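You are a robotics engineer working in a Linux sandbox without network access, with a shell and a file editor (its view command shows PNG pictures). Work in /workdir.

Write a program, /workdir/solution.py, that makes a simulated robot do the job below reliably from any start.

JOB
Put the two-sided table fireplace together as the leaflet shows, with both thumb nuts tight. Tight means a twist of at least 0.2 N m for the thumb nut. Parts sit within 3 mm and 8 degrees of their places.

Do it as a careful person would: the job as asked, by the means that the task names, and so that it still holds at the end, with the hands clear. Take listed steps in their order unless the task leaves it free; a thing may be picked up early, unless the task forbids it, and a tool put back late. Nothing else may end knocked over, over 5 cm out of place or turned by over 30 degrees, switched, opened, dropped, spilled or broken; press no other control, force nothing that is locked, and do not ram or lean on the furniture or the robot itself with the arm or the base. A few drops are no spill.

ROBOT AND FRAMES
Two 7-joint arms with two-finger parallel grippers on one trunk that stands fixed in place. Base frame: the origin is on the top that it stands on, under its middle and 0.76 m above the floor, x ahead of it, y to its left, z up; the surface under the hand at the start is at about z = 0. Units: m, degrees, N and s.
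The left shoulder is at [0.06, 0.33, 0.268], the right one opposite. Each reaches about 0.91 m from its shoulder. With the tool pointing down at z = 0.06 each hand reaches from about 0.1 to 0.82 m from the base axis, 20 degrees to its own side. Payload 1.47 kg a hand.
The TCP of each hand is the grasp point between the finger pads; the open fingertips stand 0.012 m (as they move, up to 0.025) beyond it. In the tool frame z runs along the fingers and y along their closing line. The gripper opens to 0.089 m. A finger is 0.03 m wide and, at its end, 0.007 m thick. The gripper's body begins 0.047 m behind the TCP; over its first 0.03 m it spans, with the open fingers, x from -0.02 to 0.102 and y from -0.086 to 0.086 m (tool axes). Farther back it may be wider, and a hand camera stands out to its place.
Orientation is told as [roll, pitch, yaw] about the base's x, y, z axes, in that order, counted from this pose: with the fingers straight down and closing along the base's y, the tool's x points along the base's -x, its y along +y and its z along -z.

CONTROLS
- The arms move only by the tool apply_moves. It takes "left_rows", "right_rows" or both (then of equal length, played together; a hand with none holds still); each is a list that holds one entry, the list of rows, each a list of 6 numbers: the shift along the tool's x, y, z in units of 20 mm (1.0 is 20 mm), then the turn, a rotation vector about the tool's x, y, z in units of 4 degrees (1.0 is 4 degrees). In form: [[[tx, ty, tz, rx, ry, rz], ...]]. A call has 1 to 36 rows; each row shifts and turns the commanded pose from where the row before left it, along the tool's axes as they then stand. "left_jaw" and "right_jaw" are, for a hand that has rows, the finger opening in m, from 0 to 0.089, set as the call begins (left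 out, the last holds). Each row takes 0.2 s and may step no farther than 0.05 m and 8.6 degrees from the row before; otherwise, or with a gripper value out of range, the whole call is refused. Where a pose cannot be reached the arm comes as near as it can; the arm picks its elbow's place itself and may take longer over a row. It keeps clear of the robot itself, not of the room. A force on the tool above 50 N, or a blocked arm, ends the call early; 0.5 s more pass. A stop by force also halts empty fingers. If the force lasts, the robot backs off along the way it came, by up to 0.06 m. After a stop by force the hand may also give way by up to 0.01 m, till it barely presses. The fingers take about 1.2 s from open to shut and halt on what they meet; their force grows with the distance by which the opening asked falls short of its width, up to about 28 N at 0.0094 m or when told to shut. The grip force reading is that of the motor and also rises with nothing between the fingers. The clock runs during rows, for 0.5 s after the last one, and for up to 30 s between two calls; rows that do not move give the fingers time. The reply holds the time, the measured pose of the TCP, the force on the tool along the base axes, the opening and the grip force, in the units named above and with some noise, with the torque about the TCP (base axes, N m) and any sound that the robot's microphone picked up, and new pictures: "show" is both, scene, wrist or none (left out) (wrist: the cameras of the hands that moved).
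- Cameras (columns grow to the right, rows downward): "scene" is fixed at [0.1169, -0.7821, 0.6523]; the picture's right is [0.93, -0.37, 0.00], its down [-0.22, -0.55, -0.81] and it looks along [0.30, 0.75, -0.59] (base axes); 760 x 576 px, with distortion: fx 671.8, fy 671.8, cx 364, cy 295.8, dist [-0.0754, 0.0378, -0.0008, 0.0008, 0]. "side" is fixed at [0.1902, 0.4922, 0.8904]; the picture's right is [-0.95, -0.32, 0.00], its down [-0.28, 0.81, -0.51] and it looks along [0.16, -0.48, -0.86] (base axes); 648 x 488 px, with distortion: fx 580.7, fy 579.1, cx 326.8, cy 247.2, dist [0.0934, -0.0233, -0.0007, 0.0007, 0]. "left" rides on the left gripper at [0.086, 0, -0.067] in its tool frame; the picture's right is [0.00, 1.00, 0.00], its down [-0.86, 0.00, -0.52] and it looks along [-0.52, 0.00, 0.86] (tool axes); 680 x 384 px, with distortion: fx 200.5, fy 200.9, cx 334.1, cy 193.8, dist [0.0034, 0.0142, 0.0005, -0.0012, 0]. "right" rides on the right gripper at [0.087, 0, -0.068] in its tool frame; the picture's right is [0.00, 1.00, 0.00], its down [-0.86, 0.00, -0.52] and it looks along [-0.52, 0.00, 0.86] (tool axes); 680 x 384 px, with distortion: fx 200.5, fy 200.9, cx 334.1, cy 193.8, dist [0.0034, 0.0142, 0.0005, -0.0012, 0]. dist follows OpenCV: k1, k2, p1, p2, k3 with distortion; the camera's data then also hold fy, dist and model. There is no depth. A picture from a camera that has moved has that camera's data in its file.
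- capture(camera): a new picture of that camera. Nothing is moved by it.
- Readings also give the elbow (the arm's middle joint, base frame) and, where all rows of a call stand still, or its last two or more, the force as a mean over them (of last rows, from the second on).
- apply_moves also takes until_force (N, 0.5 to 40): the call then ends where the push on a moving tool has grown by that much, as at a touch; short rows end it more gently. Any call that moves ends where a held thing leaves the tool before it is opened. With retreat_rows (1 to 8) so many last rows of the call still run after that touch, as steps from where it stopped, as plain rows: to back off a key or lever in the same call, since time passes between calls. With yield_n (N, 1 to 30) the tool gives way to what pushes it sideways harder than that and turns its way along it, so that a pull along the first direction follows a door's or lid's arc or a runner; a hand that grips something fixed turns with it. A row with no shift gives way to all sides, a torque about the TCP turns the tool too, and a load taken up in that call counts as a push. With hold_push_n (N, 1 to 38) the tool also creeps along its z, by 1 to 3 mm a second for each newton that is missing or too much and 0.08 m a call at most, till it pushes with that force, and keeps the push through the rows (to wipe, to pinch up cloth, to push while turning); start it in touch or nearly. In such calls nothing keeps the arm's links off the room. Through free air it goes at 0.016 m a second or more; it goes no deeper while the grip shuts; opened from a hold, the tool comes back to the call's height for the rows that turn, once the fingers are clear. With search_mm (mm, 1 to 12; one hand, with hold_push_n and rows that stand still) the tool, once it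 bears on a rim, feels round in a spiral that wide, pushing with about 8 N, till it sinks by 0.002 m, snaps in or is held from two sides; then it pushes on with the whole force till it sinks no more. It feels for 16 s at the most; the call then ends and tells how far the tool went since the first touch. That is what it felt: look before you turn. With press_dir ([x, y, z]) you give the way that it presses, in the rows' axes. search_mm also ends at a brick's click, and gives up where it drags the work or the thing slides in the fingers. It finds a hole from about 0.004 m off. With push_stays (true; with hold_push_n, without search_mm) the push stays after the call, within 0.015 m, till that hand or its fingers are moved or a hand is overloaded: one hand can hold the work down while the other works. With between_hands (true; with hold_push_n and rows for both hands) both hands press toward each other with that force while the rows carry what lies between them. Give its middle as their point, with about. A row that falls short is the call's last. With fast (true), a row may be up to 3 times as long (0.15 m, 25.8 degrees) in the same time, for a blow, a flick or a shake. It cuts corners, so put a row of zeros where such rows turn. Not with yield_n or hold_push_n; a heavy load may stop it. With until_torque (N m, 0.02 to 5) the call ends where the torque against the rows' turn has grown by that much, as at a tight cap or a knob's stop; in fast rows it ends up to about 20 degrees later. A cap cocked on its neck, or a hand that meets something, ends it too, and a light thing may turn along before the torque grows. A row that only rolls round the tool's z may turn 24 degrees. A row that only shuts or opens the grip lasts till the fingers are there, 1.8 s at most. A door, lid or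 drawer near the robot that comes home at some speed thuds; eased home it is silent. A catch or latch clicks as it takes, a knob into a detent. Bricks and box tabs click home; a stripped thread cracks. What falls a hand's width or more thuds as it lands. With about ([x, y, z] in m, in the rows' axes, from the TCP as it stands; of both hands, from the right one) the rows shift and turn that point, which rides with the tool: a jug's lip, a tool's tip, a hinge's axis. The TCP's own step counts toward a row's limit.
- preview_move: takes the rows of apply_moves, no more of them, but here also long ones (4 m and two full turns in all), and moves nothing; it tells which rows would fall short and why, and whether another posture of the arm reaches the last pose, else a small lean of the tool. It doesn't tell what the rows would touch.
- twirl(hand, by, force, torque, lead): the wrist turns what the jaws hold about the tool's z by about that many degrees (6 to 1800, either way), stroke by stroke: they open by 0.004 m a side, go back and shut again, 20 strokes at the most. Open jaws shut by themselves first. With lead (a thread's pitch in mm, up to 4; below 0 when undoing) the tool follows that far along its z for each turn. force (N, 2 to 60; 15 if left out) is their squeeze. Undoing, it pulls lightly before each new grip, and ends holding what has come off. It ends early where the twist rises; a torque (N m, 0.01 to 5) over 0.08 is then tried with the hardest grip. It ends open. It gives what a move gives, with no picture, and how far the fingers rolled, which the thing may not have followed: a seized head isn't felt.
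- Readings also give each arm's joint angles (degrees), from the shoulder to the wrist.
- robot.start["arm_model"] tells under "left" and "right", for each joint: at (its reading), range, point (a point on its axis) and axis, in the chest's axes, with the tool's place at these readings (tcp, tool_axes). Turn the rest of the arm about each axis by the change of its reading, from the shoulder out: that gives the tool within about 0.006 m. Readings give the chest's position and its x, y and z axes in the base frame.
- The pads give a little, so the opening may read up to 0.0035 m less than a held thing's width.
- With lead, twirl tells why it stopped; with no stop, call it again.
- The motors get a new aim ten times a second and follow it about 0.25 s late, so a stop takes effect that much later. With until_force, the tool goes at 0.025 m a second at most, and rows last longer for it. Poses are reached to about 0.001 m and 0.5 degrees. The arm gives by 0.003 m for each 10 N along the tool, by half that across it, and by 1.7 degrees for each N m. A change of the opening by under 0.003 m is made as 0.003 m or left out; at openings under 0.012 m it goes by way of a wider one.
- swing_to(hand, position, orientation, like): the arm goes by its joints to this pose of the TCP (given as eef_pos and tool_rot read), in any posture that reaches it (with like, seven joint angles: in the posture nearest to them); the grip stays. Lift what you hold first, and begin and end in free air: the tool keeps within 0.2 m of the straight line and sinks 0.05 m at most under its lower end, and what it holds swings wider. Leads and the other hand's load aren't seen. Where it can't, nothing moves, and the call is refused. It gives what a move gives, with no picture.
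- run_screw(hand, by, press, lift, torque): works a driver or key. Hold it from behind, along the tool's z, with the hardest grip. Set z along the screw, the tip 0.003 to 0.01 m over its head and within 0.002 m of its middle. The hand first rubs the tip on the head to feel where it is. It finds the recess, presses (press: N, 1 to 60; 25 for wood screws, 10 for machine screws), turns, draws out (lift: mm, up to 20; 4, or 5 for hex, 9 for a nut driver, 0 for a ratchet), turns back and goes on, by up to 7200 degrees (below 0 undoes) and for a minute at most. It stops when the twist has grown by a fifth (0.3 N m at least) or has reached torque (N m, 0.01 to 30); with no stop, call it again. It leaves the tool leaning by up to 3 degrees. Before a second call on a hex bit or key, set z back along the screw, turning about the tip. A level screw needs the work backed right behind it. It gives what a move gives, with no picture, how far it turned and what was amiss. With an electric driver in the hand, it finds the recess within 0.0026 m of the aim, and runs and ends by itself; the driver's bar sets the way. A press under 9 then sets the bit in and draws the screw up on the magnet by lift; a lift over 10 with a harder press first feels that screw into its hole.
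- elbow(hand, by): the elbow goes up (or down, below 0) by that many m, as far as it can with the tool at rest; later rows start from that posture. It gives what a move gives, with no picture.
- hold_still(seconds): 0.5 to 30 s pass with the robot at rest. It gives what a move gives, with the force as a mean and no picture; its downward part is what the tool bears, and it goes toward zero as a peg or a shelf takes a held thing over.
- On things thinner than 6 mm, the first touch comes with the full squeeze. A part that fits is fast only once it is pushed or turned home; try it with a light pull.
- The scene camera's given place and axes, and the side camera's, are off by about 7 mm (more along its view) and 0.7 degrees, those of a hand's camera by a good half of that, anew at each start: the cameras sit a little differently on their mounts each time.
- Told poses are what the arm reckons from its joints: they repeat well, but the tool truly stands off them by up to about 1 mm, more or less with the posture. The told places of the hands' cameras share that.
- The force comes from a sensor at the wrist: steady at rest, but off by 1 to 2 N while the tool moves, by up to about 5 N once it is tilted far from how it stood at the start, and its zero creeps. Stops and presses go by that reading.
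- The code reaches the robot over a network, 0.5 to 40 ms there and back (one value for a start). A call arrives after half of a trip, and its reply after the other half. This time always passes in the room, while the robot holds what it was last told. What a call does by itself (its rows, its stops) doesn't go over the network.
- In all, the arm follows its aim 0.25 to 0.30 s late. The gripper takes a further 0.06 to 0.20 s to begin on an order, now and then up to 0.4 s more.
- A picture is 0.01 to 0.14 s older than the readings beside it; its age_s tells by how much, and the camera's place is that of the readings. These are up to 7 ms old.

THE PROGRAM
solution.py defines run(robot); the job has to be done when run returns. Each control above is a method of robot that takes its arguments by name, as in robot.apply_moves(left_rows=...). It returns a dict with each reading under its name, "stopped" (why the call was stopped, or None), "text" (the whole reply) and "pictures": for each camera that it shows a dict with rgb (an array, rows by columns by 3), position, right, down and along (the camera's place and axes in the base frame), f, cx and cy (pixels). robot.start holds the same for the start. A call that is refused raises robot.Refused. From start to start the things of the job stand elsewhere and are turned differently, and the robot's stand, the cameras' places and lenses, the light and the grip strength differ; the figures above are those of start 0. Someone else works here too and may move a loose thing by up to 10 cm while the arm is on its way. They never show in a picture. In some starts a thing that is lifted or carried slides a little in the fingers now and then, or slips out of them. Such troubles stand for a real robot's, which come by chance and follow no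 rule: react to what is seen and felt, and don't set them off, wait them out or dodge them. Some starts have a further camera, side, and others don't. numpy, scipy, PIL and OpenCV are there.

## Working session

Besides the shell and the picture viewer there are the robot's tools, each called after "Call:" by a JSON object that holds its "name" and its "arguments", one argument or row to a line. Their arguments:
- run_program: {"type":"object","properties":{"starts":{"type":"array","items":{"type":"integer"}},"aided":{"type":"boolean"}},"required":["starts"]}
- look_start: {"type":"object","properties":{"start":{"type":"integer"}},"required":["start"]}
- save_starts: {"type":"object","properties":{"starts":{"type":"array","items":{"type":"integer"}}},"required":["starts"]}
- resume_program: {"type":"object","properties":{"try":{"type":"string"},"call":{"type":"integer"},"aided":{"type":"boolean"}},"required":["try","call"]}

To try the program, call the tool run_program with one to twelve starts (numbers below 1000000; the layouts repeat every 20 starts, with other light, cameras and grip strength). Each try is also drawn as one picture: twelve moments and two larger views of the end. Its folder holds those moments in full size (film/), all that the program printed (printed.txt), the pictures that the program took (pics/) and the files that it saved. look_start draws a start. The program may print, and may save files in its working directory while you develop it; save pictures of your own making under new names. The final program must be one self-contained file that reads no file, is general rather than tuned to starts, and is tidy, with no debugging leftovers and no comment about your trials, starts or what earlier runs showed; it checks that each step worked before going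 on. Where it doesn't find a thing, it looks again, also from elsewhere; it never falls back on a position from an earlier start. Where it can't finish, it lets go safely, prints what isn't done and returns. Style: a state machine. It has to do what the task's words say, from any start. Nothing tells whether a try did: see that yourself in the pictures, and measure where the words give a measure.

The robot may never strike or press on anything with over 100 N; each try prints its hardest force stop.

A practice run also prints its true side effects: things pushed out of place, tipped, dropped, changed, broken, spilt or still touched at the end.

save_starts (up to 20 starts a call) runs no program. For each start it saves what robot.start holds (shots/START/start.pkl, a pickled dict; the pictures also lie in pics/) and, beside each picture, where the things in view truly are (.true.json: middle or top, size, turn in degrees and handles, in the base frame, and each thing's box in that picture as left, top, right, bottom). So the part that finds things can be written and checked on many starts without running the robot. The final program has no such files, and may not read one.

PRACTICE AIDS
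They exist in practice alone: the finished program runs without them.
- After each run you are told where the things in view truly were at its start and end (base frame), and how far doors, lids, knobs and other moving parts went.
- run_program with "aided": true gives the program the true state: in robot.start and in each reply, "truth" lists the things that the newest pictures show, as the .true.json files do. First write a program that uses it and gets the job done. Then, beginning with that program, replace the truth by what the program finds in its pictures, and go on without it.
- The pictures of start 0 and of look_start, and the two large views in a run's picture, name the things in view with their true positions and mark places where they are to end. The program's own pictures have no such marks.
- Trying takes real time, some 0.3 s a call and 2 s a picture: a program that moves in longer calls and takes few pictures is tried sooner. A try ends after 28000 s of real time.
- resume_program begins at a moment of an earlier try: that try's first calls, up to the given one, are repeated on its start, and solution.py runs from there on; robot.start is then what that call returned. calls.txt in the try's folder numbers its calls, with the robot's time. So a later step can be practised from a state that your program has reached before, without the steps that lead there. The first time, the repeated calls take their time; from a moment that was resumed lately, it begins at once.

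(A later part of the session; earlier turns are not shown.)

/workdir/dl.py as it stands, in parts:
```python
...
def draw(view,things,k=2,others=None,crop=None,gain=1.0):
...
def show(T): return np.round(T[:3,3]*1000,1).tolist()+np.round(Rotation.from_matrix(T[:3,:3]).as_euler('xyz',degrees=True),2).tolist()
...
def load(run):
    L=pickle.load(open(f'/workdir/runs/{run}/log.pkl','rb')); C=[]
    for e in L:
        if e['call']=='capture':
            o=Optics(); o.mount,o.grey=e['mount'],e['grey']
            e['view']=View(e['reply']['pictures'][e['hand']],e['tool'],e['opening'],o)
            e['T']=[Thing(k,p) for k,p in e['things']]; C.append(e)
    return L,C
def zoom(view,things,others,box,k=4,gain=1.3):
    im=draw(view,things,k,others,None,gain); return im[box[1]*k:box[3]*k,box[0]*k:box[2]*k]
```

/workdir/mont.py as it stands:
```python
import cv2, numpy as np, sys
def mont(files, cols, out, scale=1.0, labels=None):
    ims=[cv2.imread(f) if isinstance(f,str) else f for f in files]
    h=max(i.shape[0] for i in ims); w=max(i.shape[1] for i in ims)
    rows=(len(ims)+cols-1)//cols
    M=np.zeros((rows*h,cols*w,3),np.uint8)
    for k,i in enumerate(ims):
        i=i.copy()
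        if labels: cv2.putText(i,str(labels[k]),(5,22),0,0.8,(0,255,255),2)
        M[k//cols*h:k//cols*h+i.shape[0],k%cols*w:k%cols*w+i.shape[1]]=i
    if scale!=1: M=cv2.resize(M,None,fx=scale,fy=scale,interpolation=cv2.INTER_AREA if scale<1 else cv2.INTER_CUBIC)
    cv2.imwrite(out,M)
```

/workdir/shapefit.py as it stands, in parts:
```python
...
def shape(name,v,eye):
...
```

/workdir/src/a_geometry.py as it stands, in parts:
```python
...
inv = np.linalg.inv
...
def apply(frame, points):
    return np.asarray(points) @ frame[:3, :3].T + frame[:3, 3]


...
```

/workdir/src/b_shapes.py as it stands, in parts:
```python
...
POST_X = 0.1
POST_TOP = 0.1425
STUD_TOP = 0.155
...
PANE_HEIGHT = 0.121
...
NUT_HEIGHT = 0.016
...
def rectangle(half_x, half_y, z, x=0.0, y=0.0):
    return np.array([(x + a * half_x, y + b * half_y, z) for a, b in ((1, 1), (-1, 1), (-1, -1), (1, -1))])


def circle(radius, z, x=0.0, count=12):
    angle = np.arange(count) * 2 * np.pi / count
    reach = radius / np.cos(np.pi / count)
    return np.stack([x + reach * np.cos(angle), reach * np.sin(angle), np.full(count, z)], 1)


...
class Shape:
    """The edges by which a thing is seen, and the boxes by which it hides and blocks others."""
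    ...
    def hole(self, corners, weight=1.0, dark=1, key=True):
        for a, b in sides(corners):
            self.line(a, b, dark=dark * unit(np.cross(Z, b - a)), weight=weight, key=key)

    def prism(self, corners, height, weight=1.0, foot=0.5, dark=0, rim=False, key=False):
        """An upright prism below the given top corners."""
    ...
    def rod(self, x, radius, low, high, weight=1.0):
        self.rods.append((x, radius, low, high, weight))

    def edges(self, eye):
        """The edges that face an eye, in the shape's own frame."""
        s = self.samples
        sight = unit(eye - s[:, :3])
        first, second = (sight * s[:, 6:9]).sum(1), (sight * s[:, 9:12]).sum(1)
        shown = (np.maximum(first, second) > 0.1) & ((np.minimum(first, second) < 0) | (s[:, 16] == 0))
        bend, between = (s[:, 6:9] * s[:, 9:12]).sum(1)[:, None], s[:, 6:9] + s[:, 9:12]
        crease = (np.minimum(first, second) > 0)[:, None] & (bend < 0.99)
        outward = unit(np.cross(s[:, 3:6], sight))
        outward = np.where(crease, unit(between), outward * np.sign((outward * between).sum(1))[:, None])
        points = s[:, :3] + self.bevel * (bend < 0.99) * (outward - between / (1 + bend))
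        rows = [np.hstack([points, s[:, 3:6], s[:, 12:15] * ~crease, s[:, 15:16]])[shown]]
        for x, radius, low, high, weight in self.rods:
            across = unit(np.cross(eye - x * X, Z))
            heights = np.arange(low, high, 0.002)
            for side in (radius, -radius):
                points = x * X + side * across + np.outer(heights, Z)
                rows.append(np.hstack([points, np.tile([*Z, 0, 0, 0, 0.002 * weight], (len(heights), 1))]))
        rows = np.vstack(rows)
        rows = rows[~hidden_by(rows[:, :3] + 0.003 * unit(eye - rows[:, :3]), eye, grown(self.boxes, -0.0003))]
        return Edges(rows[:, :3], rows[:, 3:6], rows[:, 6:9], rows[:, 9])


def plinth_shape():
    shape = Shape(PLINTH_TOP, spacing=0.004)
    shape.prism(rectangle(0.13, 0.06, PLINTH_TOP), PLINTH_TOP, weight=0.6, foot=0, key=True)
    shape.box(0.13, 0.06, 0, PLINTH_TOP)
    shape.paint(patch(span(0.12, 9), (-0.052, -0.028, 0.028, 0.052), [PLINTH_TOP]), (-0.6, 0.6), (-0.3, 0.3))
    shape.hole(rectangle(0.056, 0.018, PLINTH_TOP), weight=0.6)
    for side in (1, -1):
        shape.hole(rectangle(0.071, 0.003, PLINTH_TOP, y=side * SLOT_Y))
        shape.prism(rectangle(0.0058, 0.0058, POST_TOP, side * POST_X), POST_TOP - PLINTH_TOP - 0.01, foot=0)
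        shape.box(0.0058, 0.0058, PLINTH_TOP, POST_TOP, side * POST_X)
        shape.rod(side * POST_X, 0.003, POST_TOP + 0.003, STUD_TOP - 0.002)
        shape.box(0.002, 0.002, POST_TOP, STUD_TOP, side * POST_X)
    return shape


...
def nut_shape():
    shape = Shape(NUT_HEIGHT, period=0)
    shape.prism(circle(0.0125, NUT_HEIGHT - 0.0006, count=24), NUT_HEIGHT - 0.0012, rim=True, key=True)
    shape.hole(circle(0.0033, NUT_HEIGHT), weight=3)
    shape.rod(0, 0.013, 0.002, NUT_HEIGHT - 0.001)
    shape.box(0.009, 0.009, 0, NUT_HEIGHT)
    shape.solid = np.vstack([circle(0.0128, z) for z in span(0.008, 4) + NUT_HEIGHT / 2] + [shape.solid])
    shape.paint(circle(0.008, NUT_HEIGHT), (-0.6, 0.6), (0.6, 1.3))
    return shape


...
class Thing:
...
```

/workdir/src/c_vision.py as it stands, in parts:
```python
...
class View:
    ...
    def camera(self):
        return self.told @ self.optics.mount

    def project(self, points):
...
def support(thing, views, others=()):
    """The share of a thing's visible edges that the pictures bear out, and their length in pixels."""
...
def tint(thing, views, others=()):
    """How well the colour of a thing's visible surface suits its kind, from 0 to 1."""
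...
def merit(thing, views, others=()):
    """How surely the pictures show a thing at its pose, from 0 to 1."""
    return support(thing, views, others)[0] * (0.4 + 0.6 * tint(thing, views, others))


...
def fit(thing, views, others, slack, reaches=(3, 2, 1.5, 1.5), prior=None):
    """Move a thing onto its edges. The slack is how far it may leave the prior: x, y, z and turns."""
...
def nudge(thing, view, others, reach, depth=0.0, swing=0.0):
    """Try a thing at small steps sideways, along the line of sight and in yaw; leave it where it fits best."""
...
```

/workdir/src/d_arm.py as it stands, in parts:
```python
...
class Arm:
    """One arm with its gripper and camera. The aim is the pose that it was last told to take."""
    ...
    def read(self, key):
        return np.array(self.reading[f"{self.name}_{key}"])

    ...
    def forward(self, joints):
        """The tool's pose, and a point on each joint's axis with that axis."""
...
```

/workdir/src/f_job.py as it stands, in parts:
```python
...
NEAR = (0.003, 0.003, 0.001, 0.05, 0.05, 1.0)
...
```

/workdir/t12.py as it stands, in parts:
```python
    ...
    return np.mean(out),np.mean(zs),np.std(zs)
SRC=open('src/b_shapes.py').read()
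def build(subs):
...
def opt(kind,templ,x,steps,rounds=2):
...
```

```bash
cd /workdir && cat > t14.py <<'E'
exec(open('dl.py').read())
class R: pass
for run,s in [('007_start0',0),('008_start10',10),('008_start3',3)]:
    R.start=pickle.load(open(f'shots/{s}/start.pkl','rb')); arms={n:Arm(R,n) for n in('left','right')}
    L=pickle.load(open(f'runs/{run}/log.pkl','rb')); L=[e for e in L if e['call'] not in('truth','capture')]
    out=[]
    for p,e in zip(L,L[1:]):
        if e['call']=='swing_to':
            h=e['args']['hand']; a,b=(np.array(x['reply'][h+'_joint angles']) for x in(p,e))
            z=[arms[h].forward(a+(b-a)*t)[0][2,3] for t in np.linspace(0,1,11)]
            out.append((round((min(z)-min(z[0],z[-1]))*1e3),round((max(z)-max(z[0],z[-1]))*1e3),round(e['reply']['t']-p['reply']['t'],1)))
    print(out)
L,C=load('007_start0'); L2,C2=load('008_start10'); L3,C3=load('008_start3')
for CC in (C,C2,C3):
    line=''
    for c in CC:
        if c['state']=='approach':
            t=min([t for t in c['T'] if t.kind==c['part']],key=lambda t:np.linalg.norm((t.pose-c['tool'])[:2,3])); nudge(t,c['view'],c['T'],.006,swing=3); fit(t,[c['view']],c['T'],NEAR)
            line+=f"{c['part'][:5]} {merit(t,[c['view']],c['T']):.2f} "
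        if c['state']=='carry':
            t=min([t for t in c['T'] if t.kind==c['part']],key=lambda t:np.linalg.norm((t.pose-c['tool'])[:2,3])); t=Thing(c['part'],c['tool']@inv(c['hold'])); nudge(t,c['view'],(),.002); fit(t,[c['view']],(),NEAR)
            P=c['T'][0]; nudge(P,c['view'],c['T']+[t],.004,swing=1); fit(P,[c['view']],c['T']+[t],NEAR); sp=support(P,[c['view']],c['T']+[t])
            line+=f"h{support(t,[c['view']])[0]:.2f} P{sp[0]:.2f}/{sp[1]:.0f} "
    print(line)
E
python3 t14.py
```

```text
[(0, 0, 1.6), (0, 0, 2.4), (0, 0, 2.4), (0, 0, 9.2), (0, 0, 2.4), (0, 0, 3.5), (0, 0, 3.1), (0, 0, 3.1), (0, 0, 2.4), (0, 0, 9.0), (0, 0, 2.4), (0, 0, 3.5), (0, 0, 1.8), (0, 1, 2.1), (0, 0, 2.4), (0, 0, 2.1), (0, 0, 2.2), (0, 0, 4.0), (0, 16, 2.5), (0, 0, 2.5), (0, 0, 1.4), (0, 6, 4.1), (0, 27, 3.8), (-2, 0, 3.4), (0, 10, 3.1), (0, 44, 2.9), (0, 44, 3.6), (0, 7, 3.0), (0, 2, 2.2), (0, 12, 2.0), (0, 0, 3.2), (0, 0, 6.6), (0, 8, 2.9), (0, 5, 4.9), (0, 0, 2.7), (0, 3, 3.1), (0, 0, 2.9), (0, 5, 1.7), (0, 4, 3.4), (0, 25, 6.9), (0, 5, 1.4), (0, 3, 7.1)]
[(0, 0, 1.7), (0, 8, 6.3), (0, 0, 2.3), (0, 0, 2.4), (0, 0, 8.7), (0, 0, 2.5), (0, 0, 3.6), (0, 0, 2.8), (0, 0, 3.2), (0, 0, 2.4), (0, 0, 8.7), (0, 0, 2.5), (0, 0, 3.4), (0, 0, 1.8), (0, 0, 1.5), (0, 0, 1.8), (0, 0, 2.2), (0, 0, 2.5), (0, 0, 3.9), (0, 15, 2.5), (0, 0, 2.9), (0, 0, 1.8), (-4, 0, 4.0), (0, 11, 4.2), (-5, 0, 3.5), (0, 0, 3.9), (0, 17, 3.7), (0, 34, 2.5), (-3, 0, 2.3), (-2, 0, 3.7), (0, 5, 3.8), (0, 31, 4.3), (-6, 0, 4.0), (0, 0, 4.2), (0, 0, 2.4), (0, 3, 2.8), (0, 4, 3.0), (0, 0, 2.8)]
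[(0, 2, 1.7), (0, 0, 2.3), (0, 0, 2.4), (0, 0, 9.0), (0, 0, 2.4), (0, 0, 3.4), (0, 0, 2.4), (0, 0, 2.3), (0, 0, 2.3), (0, 0, 9.2), (0, 0, 2.4), (0, 0, 3.4), (0, 0, 1.7), (0, 2, 1.2), (0, 1, 2.4), (0, 0, 1.5), (0, 0, 2.2), (0, 0, 2.0), (0, 9, 2.6), (0, 0, 3.1), (0, 0, 1.5), (0, 13, 4.0), (0, 13, 4.1), (-5, 0, 3.5), (0, 9, 3.4), (0, 44, 2.8), (0, 52, 3.6), (0, 9, 3.0), (0, 7, 3.9), (0, 24, 3.8), (0, 80, 3.5)]
burne 0.68 burne 0.85 h0.72 P0.91/690 h0.79 P0.87/1092 brown 0.66 brown 0.73 h0.77 P0.90/791 h0.73 P0.90/1031 white 0.74 white 0.54 h0.84 P0.90/828 h0.84 P0.88/1204 sands 0.93 sands 0.93 h0.79 P0.78/1032 h0.88 P0.83/899 sands 0.90 sands 0.93 h0.80 P0.78/1029 h0.82 P0.86/860 slate 0.72 slate 0.75 h0.75 P0.81/1131 h0.76 P0.83/951 slate 0.69 slate 0.65 h0.78 P0.82/1143 h0.76 P0.86/916 sands 0.83 sands 0.80 h0.72 P0.78/605 h0.79 P0.68/187 sands 0.91 sands 0.38 h0.80 P0.84/1098 h0.82 P0.86/856 glass 0.65 glass 0.71 h0.62 P0.92/578 h0.64 P0.87/532 glass 0.91 glass 0.75 h0.66 P0.84/435 h0.58 P0.74/391 hood 0.79 hood 0.73 h0.71 P0.59/453 h0.66 P0.82/186 thumb 0.79 thumb 0.72 h0.75 P0.19/3 h0.70 P0.46/348 thumb 0.31 
burne 0.85 burne 0.92 h0.83 P0.92/701 h0.87 P0.81/1183 brown 0.67 brown 0.56 h0.81 P0.91/820 h0.70 P0.84/1170 white 0.73 white 0.39 h0.71 P0.81/892 h0.79 P0.83/1162 sands 0.93 sands 0.94 h0.87 P0.87/1042 h0.87 P0.82/1001 sands 0.93 sands 0.93 h0.86 P0.84/981 h0.85 P0.85/925 slate 0.77 slate 0.81 h0.73 P0.82/1268 h0.68 P0.78/1027 slate 0.74 slate 0.74 h0.76 P0.86/971 h0.70 P0.83/891 sands 0.91 sands 0.78 h0.78 P0.80/1227 h0.80 P0.77/921 sands 0.95 sands 0.91 h0.84 P0.82/932 h0.83 P0.85/738 glass 0.66 glass 0.71 h0.73 P0.81/644 h0.78 P0.74/677 glass 0.65 glass 0.63 h0.79 P0.66/426 h0.68 P0.44/505 
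burne 0.77 burne 0.87 h0.77 P0.91/701 h0.72 P0.86/1196 brown 0.68 brown 0.83 h0.78 P0.91/831 h0.75 P0.89/1151 white 0.77 white 0.89 h0.83 P0.87/891 h0.86 P0.89/1095 sands 0.93 sands 0.91 h0.65 P0.83/1029 h0.69 P0.81/996 sands 0.91 sands 0.90 h0.83 P0.83/1005 h0.82 P0.82/935 slate 0.74 slate 0.72 h0.67 P0.82/1237 h0.72 P0.77/1059 slate 0.77 slate 0.78 h0.76 P0.82/1213 h0.75 P0.83/1002 sands 0.88 sands 0.86 h0.82 P0.82/1198 h0.81 P0.77/991 sands 0.89 sands 0.81 
```

```bash
cd /workdir && cat > t9.py <<'E'
exec(open('dl.py').read())
L,C=load('008_start10'); L7,C7=load('007_start0')
ims=[]
def ap(CC,step,i):
    c=[c for c in CC if c['step']==step and c['state']=='approach'][i]
    t=min([t for t in c['T'] if t.kind==c['part']],key=lambda t:np.linalg.norm((t.pose-c['tool'])[:2,3])); fit(t,[c['view']],c['T'],NEAR)
    print(step,support(t,[c['view']],c['T']),tint(t,[c['view']],c['T']),show(t.pose))
    return draw(c['view'],[t],2,c['T'])[:,280:1080]
def ca(CC,step,i):
    c=[c for c in CC if c['step']==step and c['state']=='carry'][i]
    t=Thing(c['part'],c['tool']@inv(c['hold'])); P=c['T'][0]; O=c['T']+[t]; fit(P,[c['view']],O,NEAR)
    return draw(c['view'],[t,P],2,O)[:,280:1080]
ims=[ap(C7,8,1),ap(C,2,1),ca(C,10,0),ca(C,10,1),ca(C7,12,0),ca(C7,12,1)]
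mont(ims,3,'v/m.png',.8)
E
python3 t9.py
```

```text
8 (np.float64(0.767122914131337), np.float64(523.4153252497894)) 0.1510773221638244 [261.2, 280.0, 5.7, -0.01, -0.01, 87.72]
2 (np.float64(0.7508055359618592), np.float64(608.1444749837519)) 0.1911506459862775 [294.0, -119.7, 5.4, 0.0, -0.02, -179.93]
```

View /workdir/v/m.png

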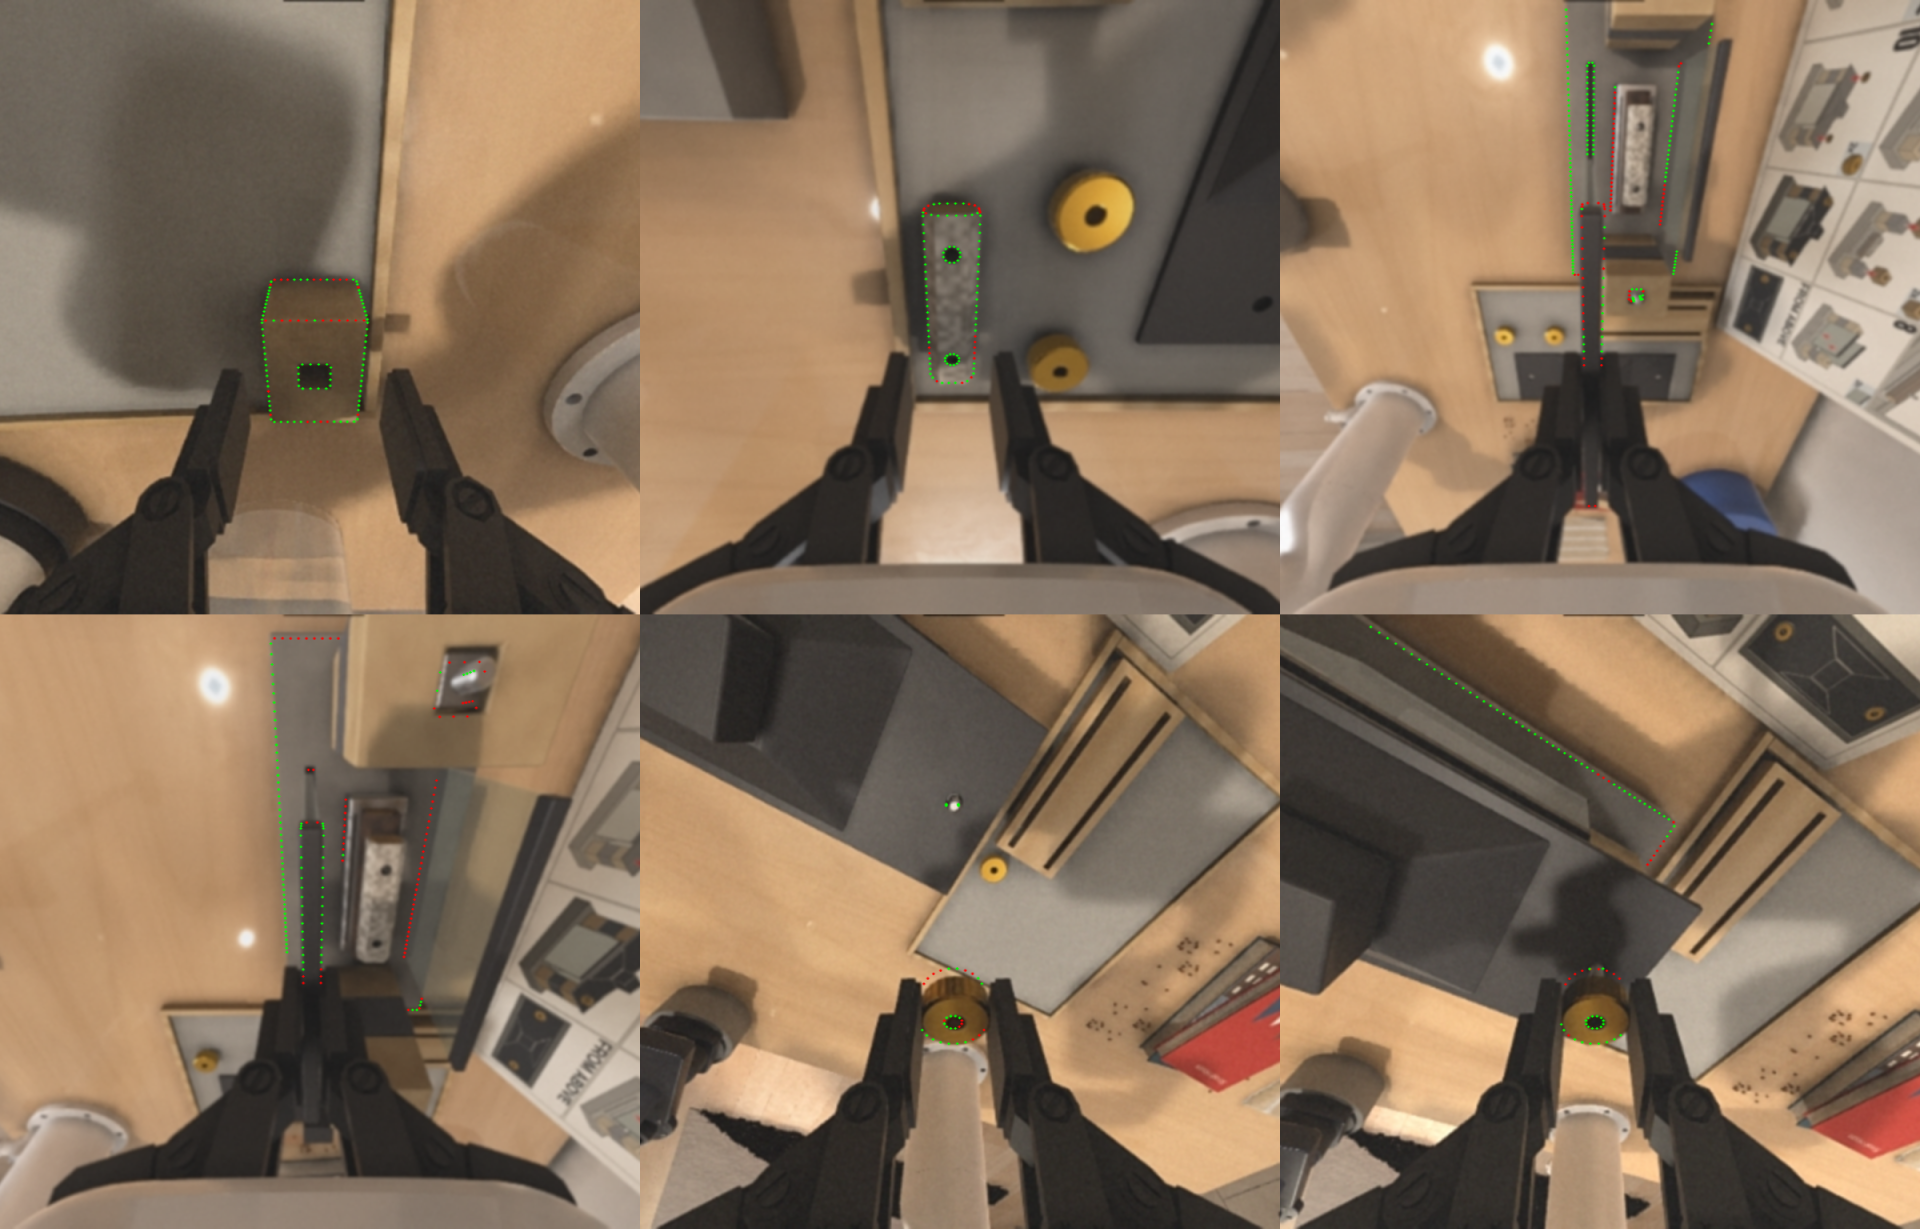

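```bash
cd /workdir && python3 - <<'E'
s=open('src/b_shapes.py').read()
def rep(a,b):
    global s
    assert a in s,a
    s=s.replace(a,b)
rep("""    shape.prism(circle(0.0125, NUT_HEIGHT - 0.0006, count=24), NUT_HEIGHT - 0.0012, rim=True, key=True)
    shape.hole(circle(0.0033, NUT_HEIGHT), weight=3)
    shape.rod(0, 0.013, 0.002, NUT_HEIGHT - 0.001)
""","""    shape.prism(circle(0.0125, NUT_HEIGHT - 0.0006, count=24), 0.009, rim=True, key=True)
    shape.hole(circle(0.0033, NUT_HEIGHT), weight=3)
    shape.rod(0, 0.013, 0.007, NUT_HEIGHT - 0.001)
""")
open('src/b_shapes.py','w').write(s)
E
cat > o1.py <<'E'
opt('nut',[("circle(0.0125, NUT_HEIGHT - 0.0006, count=24), 0.009","circle({0}, NUT_HEIGHT - {1}, count=24), {2}"),("circle(0.0033,","circle({3},"),("Shape(NUT_HEIGHT, period=0)","Shape(NUT_HEIGHT, period=0,bevel={4})")],[.0125,.0006,.009,.0033,0],[.0002,.0004,.001,.0002,.0006])
opt('pane',[("rectangle(0.07, 0.003, PANE_HEIGHT), 0.008","rectangle({0}, {1}, PANE_HEIGHT), {2}"),("Shape(PANE_HEIGHT - 0.003)","Shape(PANE_HEIGHT - 0.003,bevel={3})")],[.07,.003,.008,0],[.0004,.0002,.001,.0004])
E
time python3 t12.py o1.py
cat > t9.py <<'E'
exec(open('dl.py').read())
L7,C7=load('007_start0'); L,C=load('008_start10')
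ims=[]
def ap(CC,step,i):
    c=[c for c in CC if c['step']==step and c['state']=='approach'][i]
    t=min([t for t in c['T'] if t.kind==c['part']],key=lambda t:np.linalg.norm((t.pose-c['tool'])[:2,3])); fit(t,[c['view']],c['T'],NEAR)
    return draw(c['view'],[t],2,c['T'],gain=1.5)[:,280:1080]
def ca(CC,step,i):
    c=[c for c in CC if c['step']==step and c['state']=='carry'][i]
    t=Thing(c['part'],c['tool']@inv(c['hold'])); P=c['T'][0]; O=c['T']+[t]; fit(P,[c['view']],O,NEAR); fit(t,[c['view']],(),NEAR)
    return draw(c['view'],[t,P],2,O,gain=1.5)[:,280:1080]
ims=[ap(C7,11,0),ap(C7,11,1),ca(C7,11,0),ca(C7,11,1),ap(C7,9,0),ap(C7,9,1)]
mont(ims,3,'v/m.png',.8)
E
python3 t9.py
```

```text
nut start [0.66 4.12 0.  ]
nut [12.7, 1.0, 9.0, 3.4, 0.0] [0.84 4.04 0.  ]
pane start [0.57 0.21 0.1 ]
pane [69.8, 3.2, 8.5, 1.4] [0.69 0.26 1.77]
real	0m3.788s
user	0m2.938s
sys	0m1.037s
```

View /workdir/v/m.png

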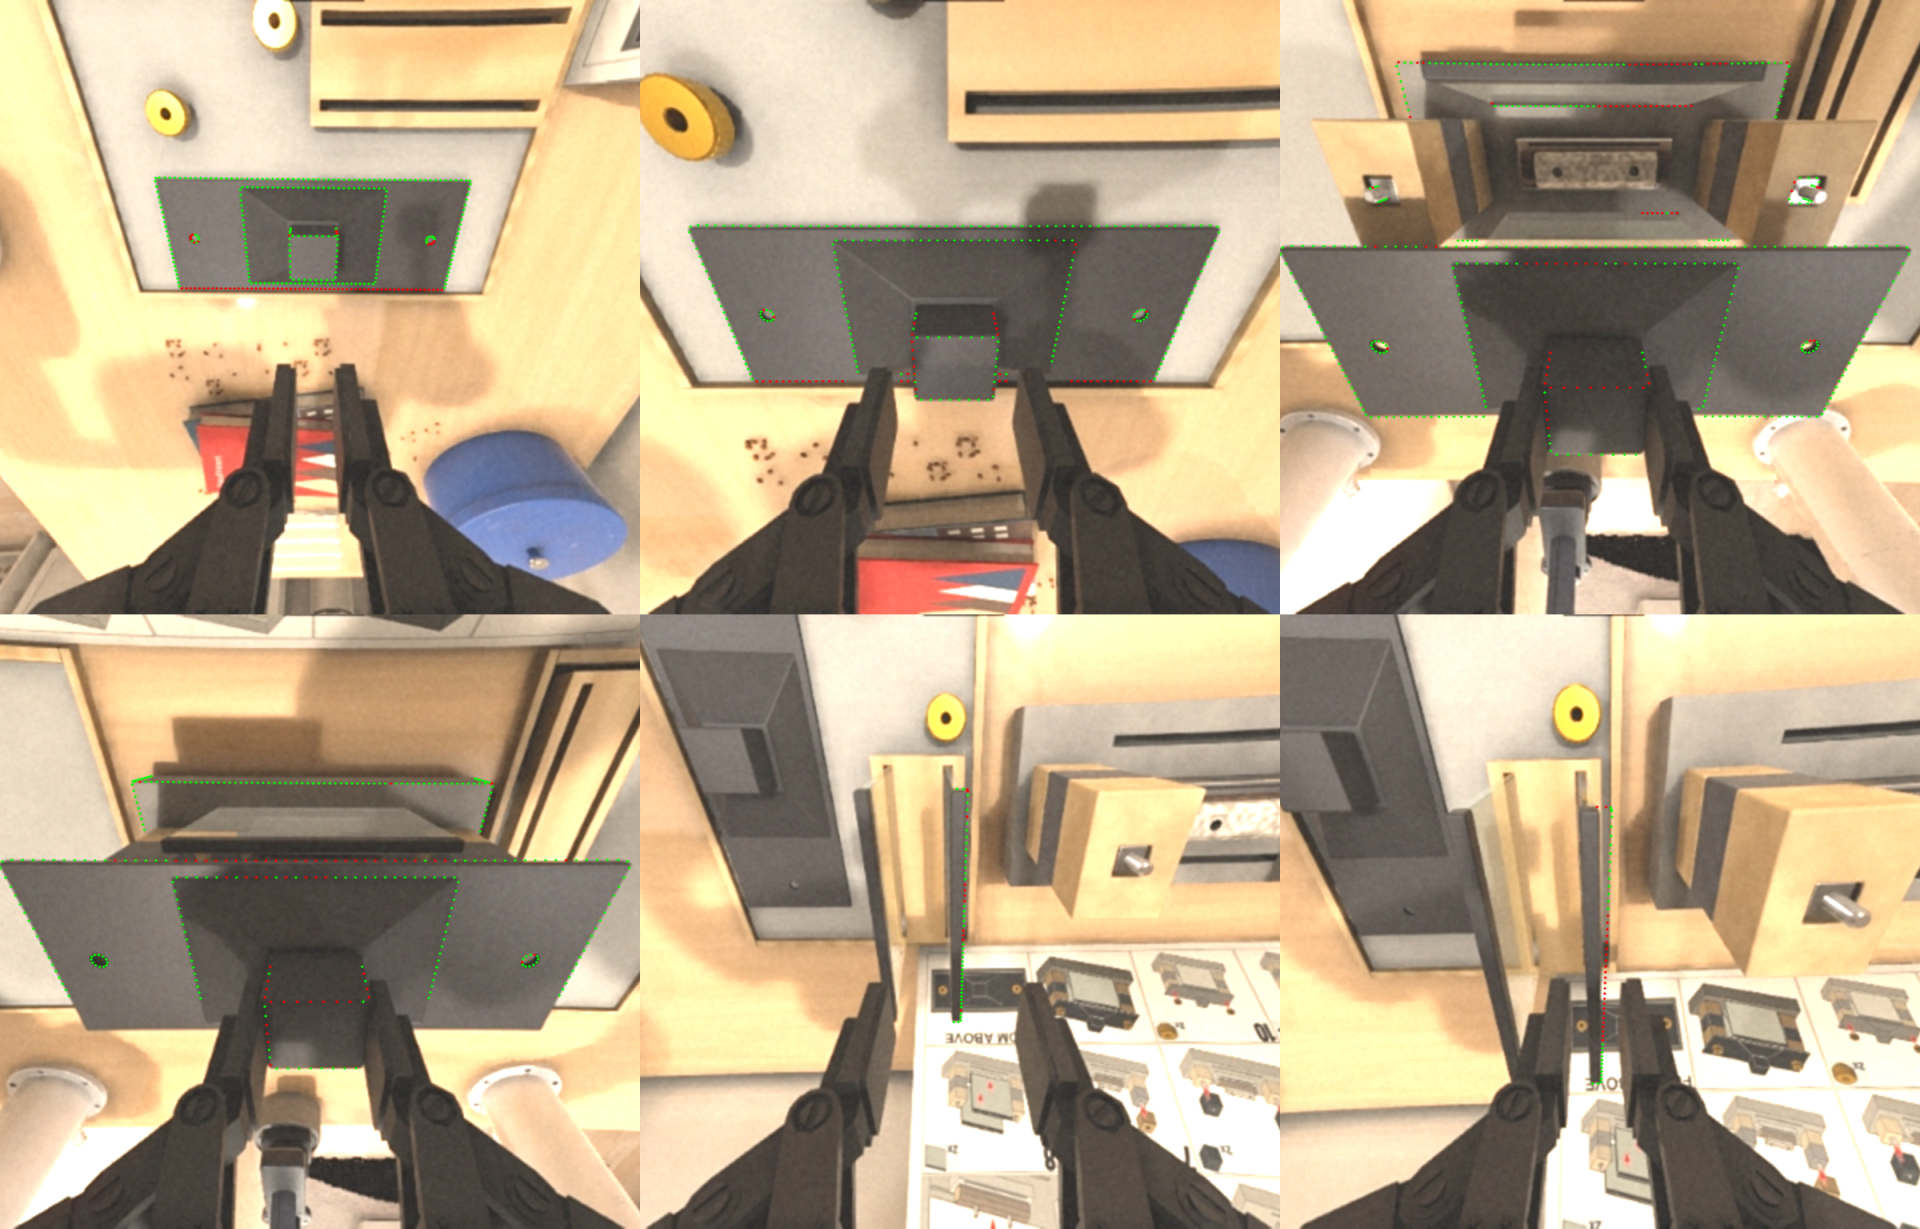

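```bash
cd /workdir && python3 - <<'E'
s=open('src/b_shapes.py').read()
def rep(a,b):
    global s
    assert a in s,a
    s=s.replace(a,b)
rep("shown = (np.maximum(first, second) > 0.1) & ((np.minimum(first, second) < 0) | (s[:, 16] == 0))","shown = np.where(s[:, 16] > 0, first * second < 0, np.maximum(first, second) > 0.1)")
rep("circle(0.0125, NUT_HEIGHT - 0.0006, count=24), 0.009","circle(0.0127, NUT_HEIGHT - 0.001, count=24), 0.009")
rep("circle(0.0033,","circle(0.0034,")
rep("""        shape.rod(side * POST_X, 0.003, POST_TOP + 0.003, STUD_TOP - 0.002)
""","""        shape.rod(side * POST_X, 0.003, POST_TOP + 0.003, STUD_TOP - 0.002)
        shape.prism(circle(0.0026, STUD_TOP - 0.0004, side * POST_X), 0, weight=2, foot=0, rim=True)
""")
open('src/b_shapes.py','w').write(s)
E
cat > o1.py <<'E'
opt('pane',[("rectangle(0.07, 0.003, PANE_HEIGHT), 0.008","rectangle({0}, {1}, PANE_HEIGHT), {2}"),("Shape(PANE_HEIGHT - 0.003)","Shape(PANE_HEIGHT - 0.003,bevel={3})")],[.07,.003,.008,0],[.0004,.0002,.001,.0004])
E
python3 t12.py o1.py
cat > t9.py <<'E'
exec(open('dl.py').read())
L7,C7=load('007_start0'); L,C=load('008_start10')
ims=[]
def cr(v,T,O,p,h=28,k=8):
    u=v.project(np.array([p]))[0].astype(int); return zoom(v,T,O,(u[0]-h,max(0,u[1]-h),u[0]+h,u[1]+h),k)
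for CC,step,i in((C7,12,0),(C7,11,0),(C,5,0),(C,7,0)):
    c=[c for c in CC if c['step']==step and c['state']=='carry'][i]
    t=Thing(c['part'],c['tool']@inv(c['hold'])); P=c['T'][0]; O=c['T']+[t]; fit(P,[c['view']],O,NEAR); print(show(P.pose),support(P,[c['view']],O))
    ims.append(cr(c['view'],[P],O,min([apply(P.pose,(s*.1,0,.15)) for s in(1,-1)],key=lambda p:np.linalg.norm(p-c['view'].camera[:3,3]))))
for CC,step,i in((C7,9,1),(C7,10,1),(C,9,1),(C,10,1)):
    c=[c for c in CC if c['step']==step and c['state']=='carry'][i]
    t=Thing(c['part'],c['tool']@inv(c['hold'])); fit(t,[c['view']],(),NEAR); print(support(t,[c['view']]))
    ims.append(cr(c['view'],[t],[],min([apply(t.pose,(s*.07,0,.1)) for s in(1,-1)],key=lambda p:np.linalg.norm(p-c['view'].camera[:3,3]))))
mont(ims,4,'v/m.png')
E
python3 t9.py
```

```text
pane start [0.56 0.2  0.09]
pane [69.8, 3.2, 8.5, 1.4] [0.68 0.26 1.77]
[421.0, -36.4, 0.5, -0.04, -0.02, -90.21] (np.float64(0.5791158119147487), np.float64(25.1950061506086))
[420.2, -37.1, 0.9, -0.04, -0.01, -90.21] (np.float64(0.6647126271705845), np.float64(466.1219700368148))
[421.0, 64.2, 0.0, 0.21, -0.05, -90.01] (np.float64(0.8094045939653192), np.float64(1387.0777986564574))
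[421.0, 63.8, 0.3, 0.22, -0.08, -89.96] (np.float64(0.7908095194922911), np.float64(1312.0871419405628))
(np.float64(0.6440977866784678), np.float64(239.87607205922052))
(np.float64(0.5833372940419473), np.float64(246.00535033474821))
(np.float64(0.783945005623734), np.float64(240.16436221037875))
(np.float64(0.6813336366553299), np.float64(248.72867663266732))
```

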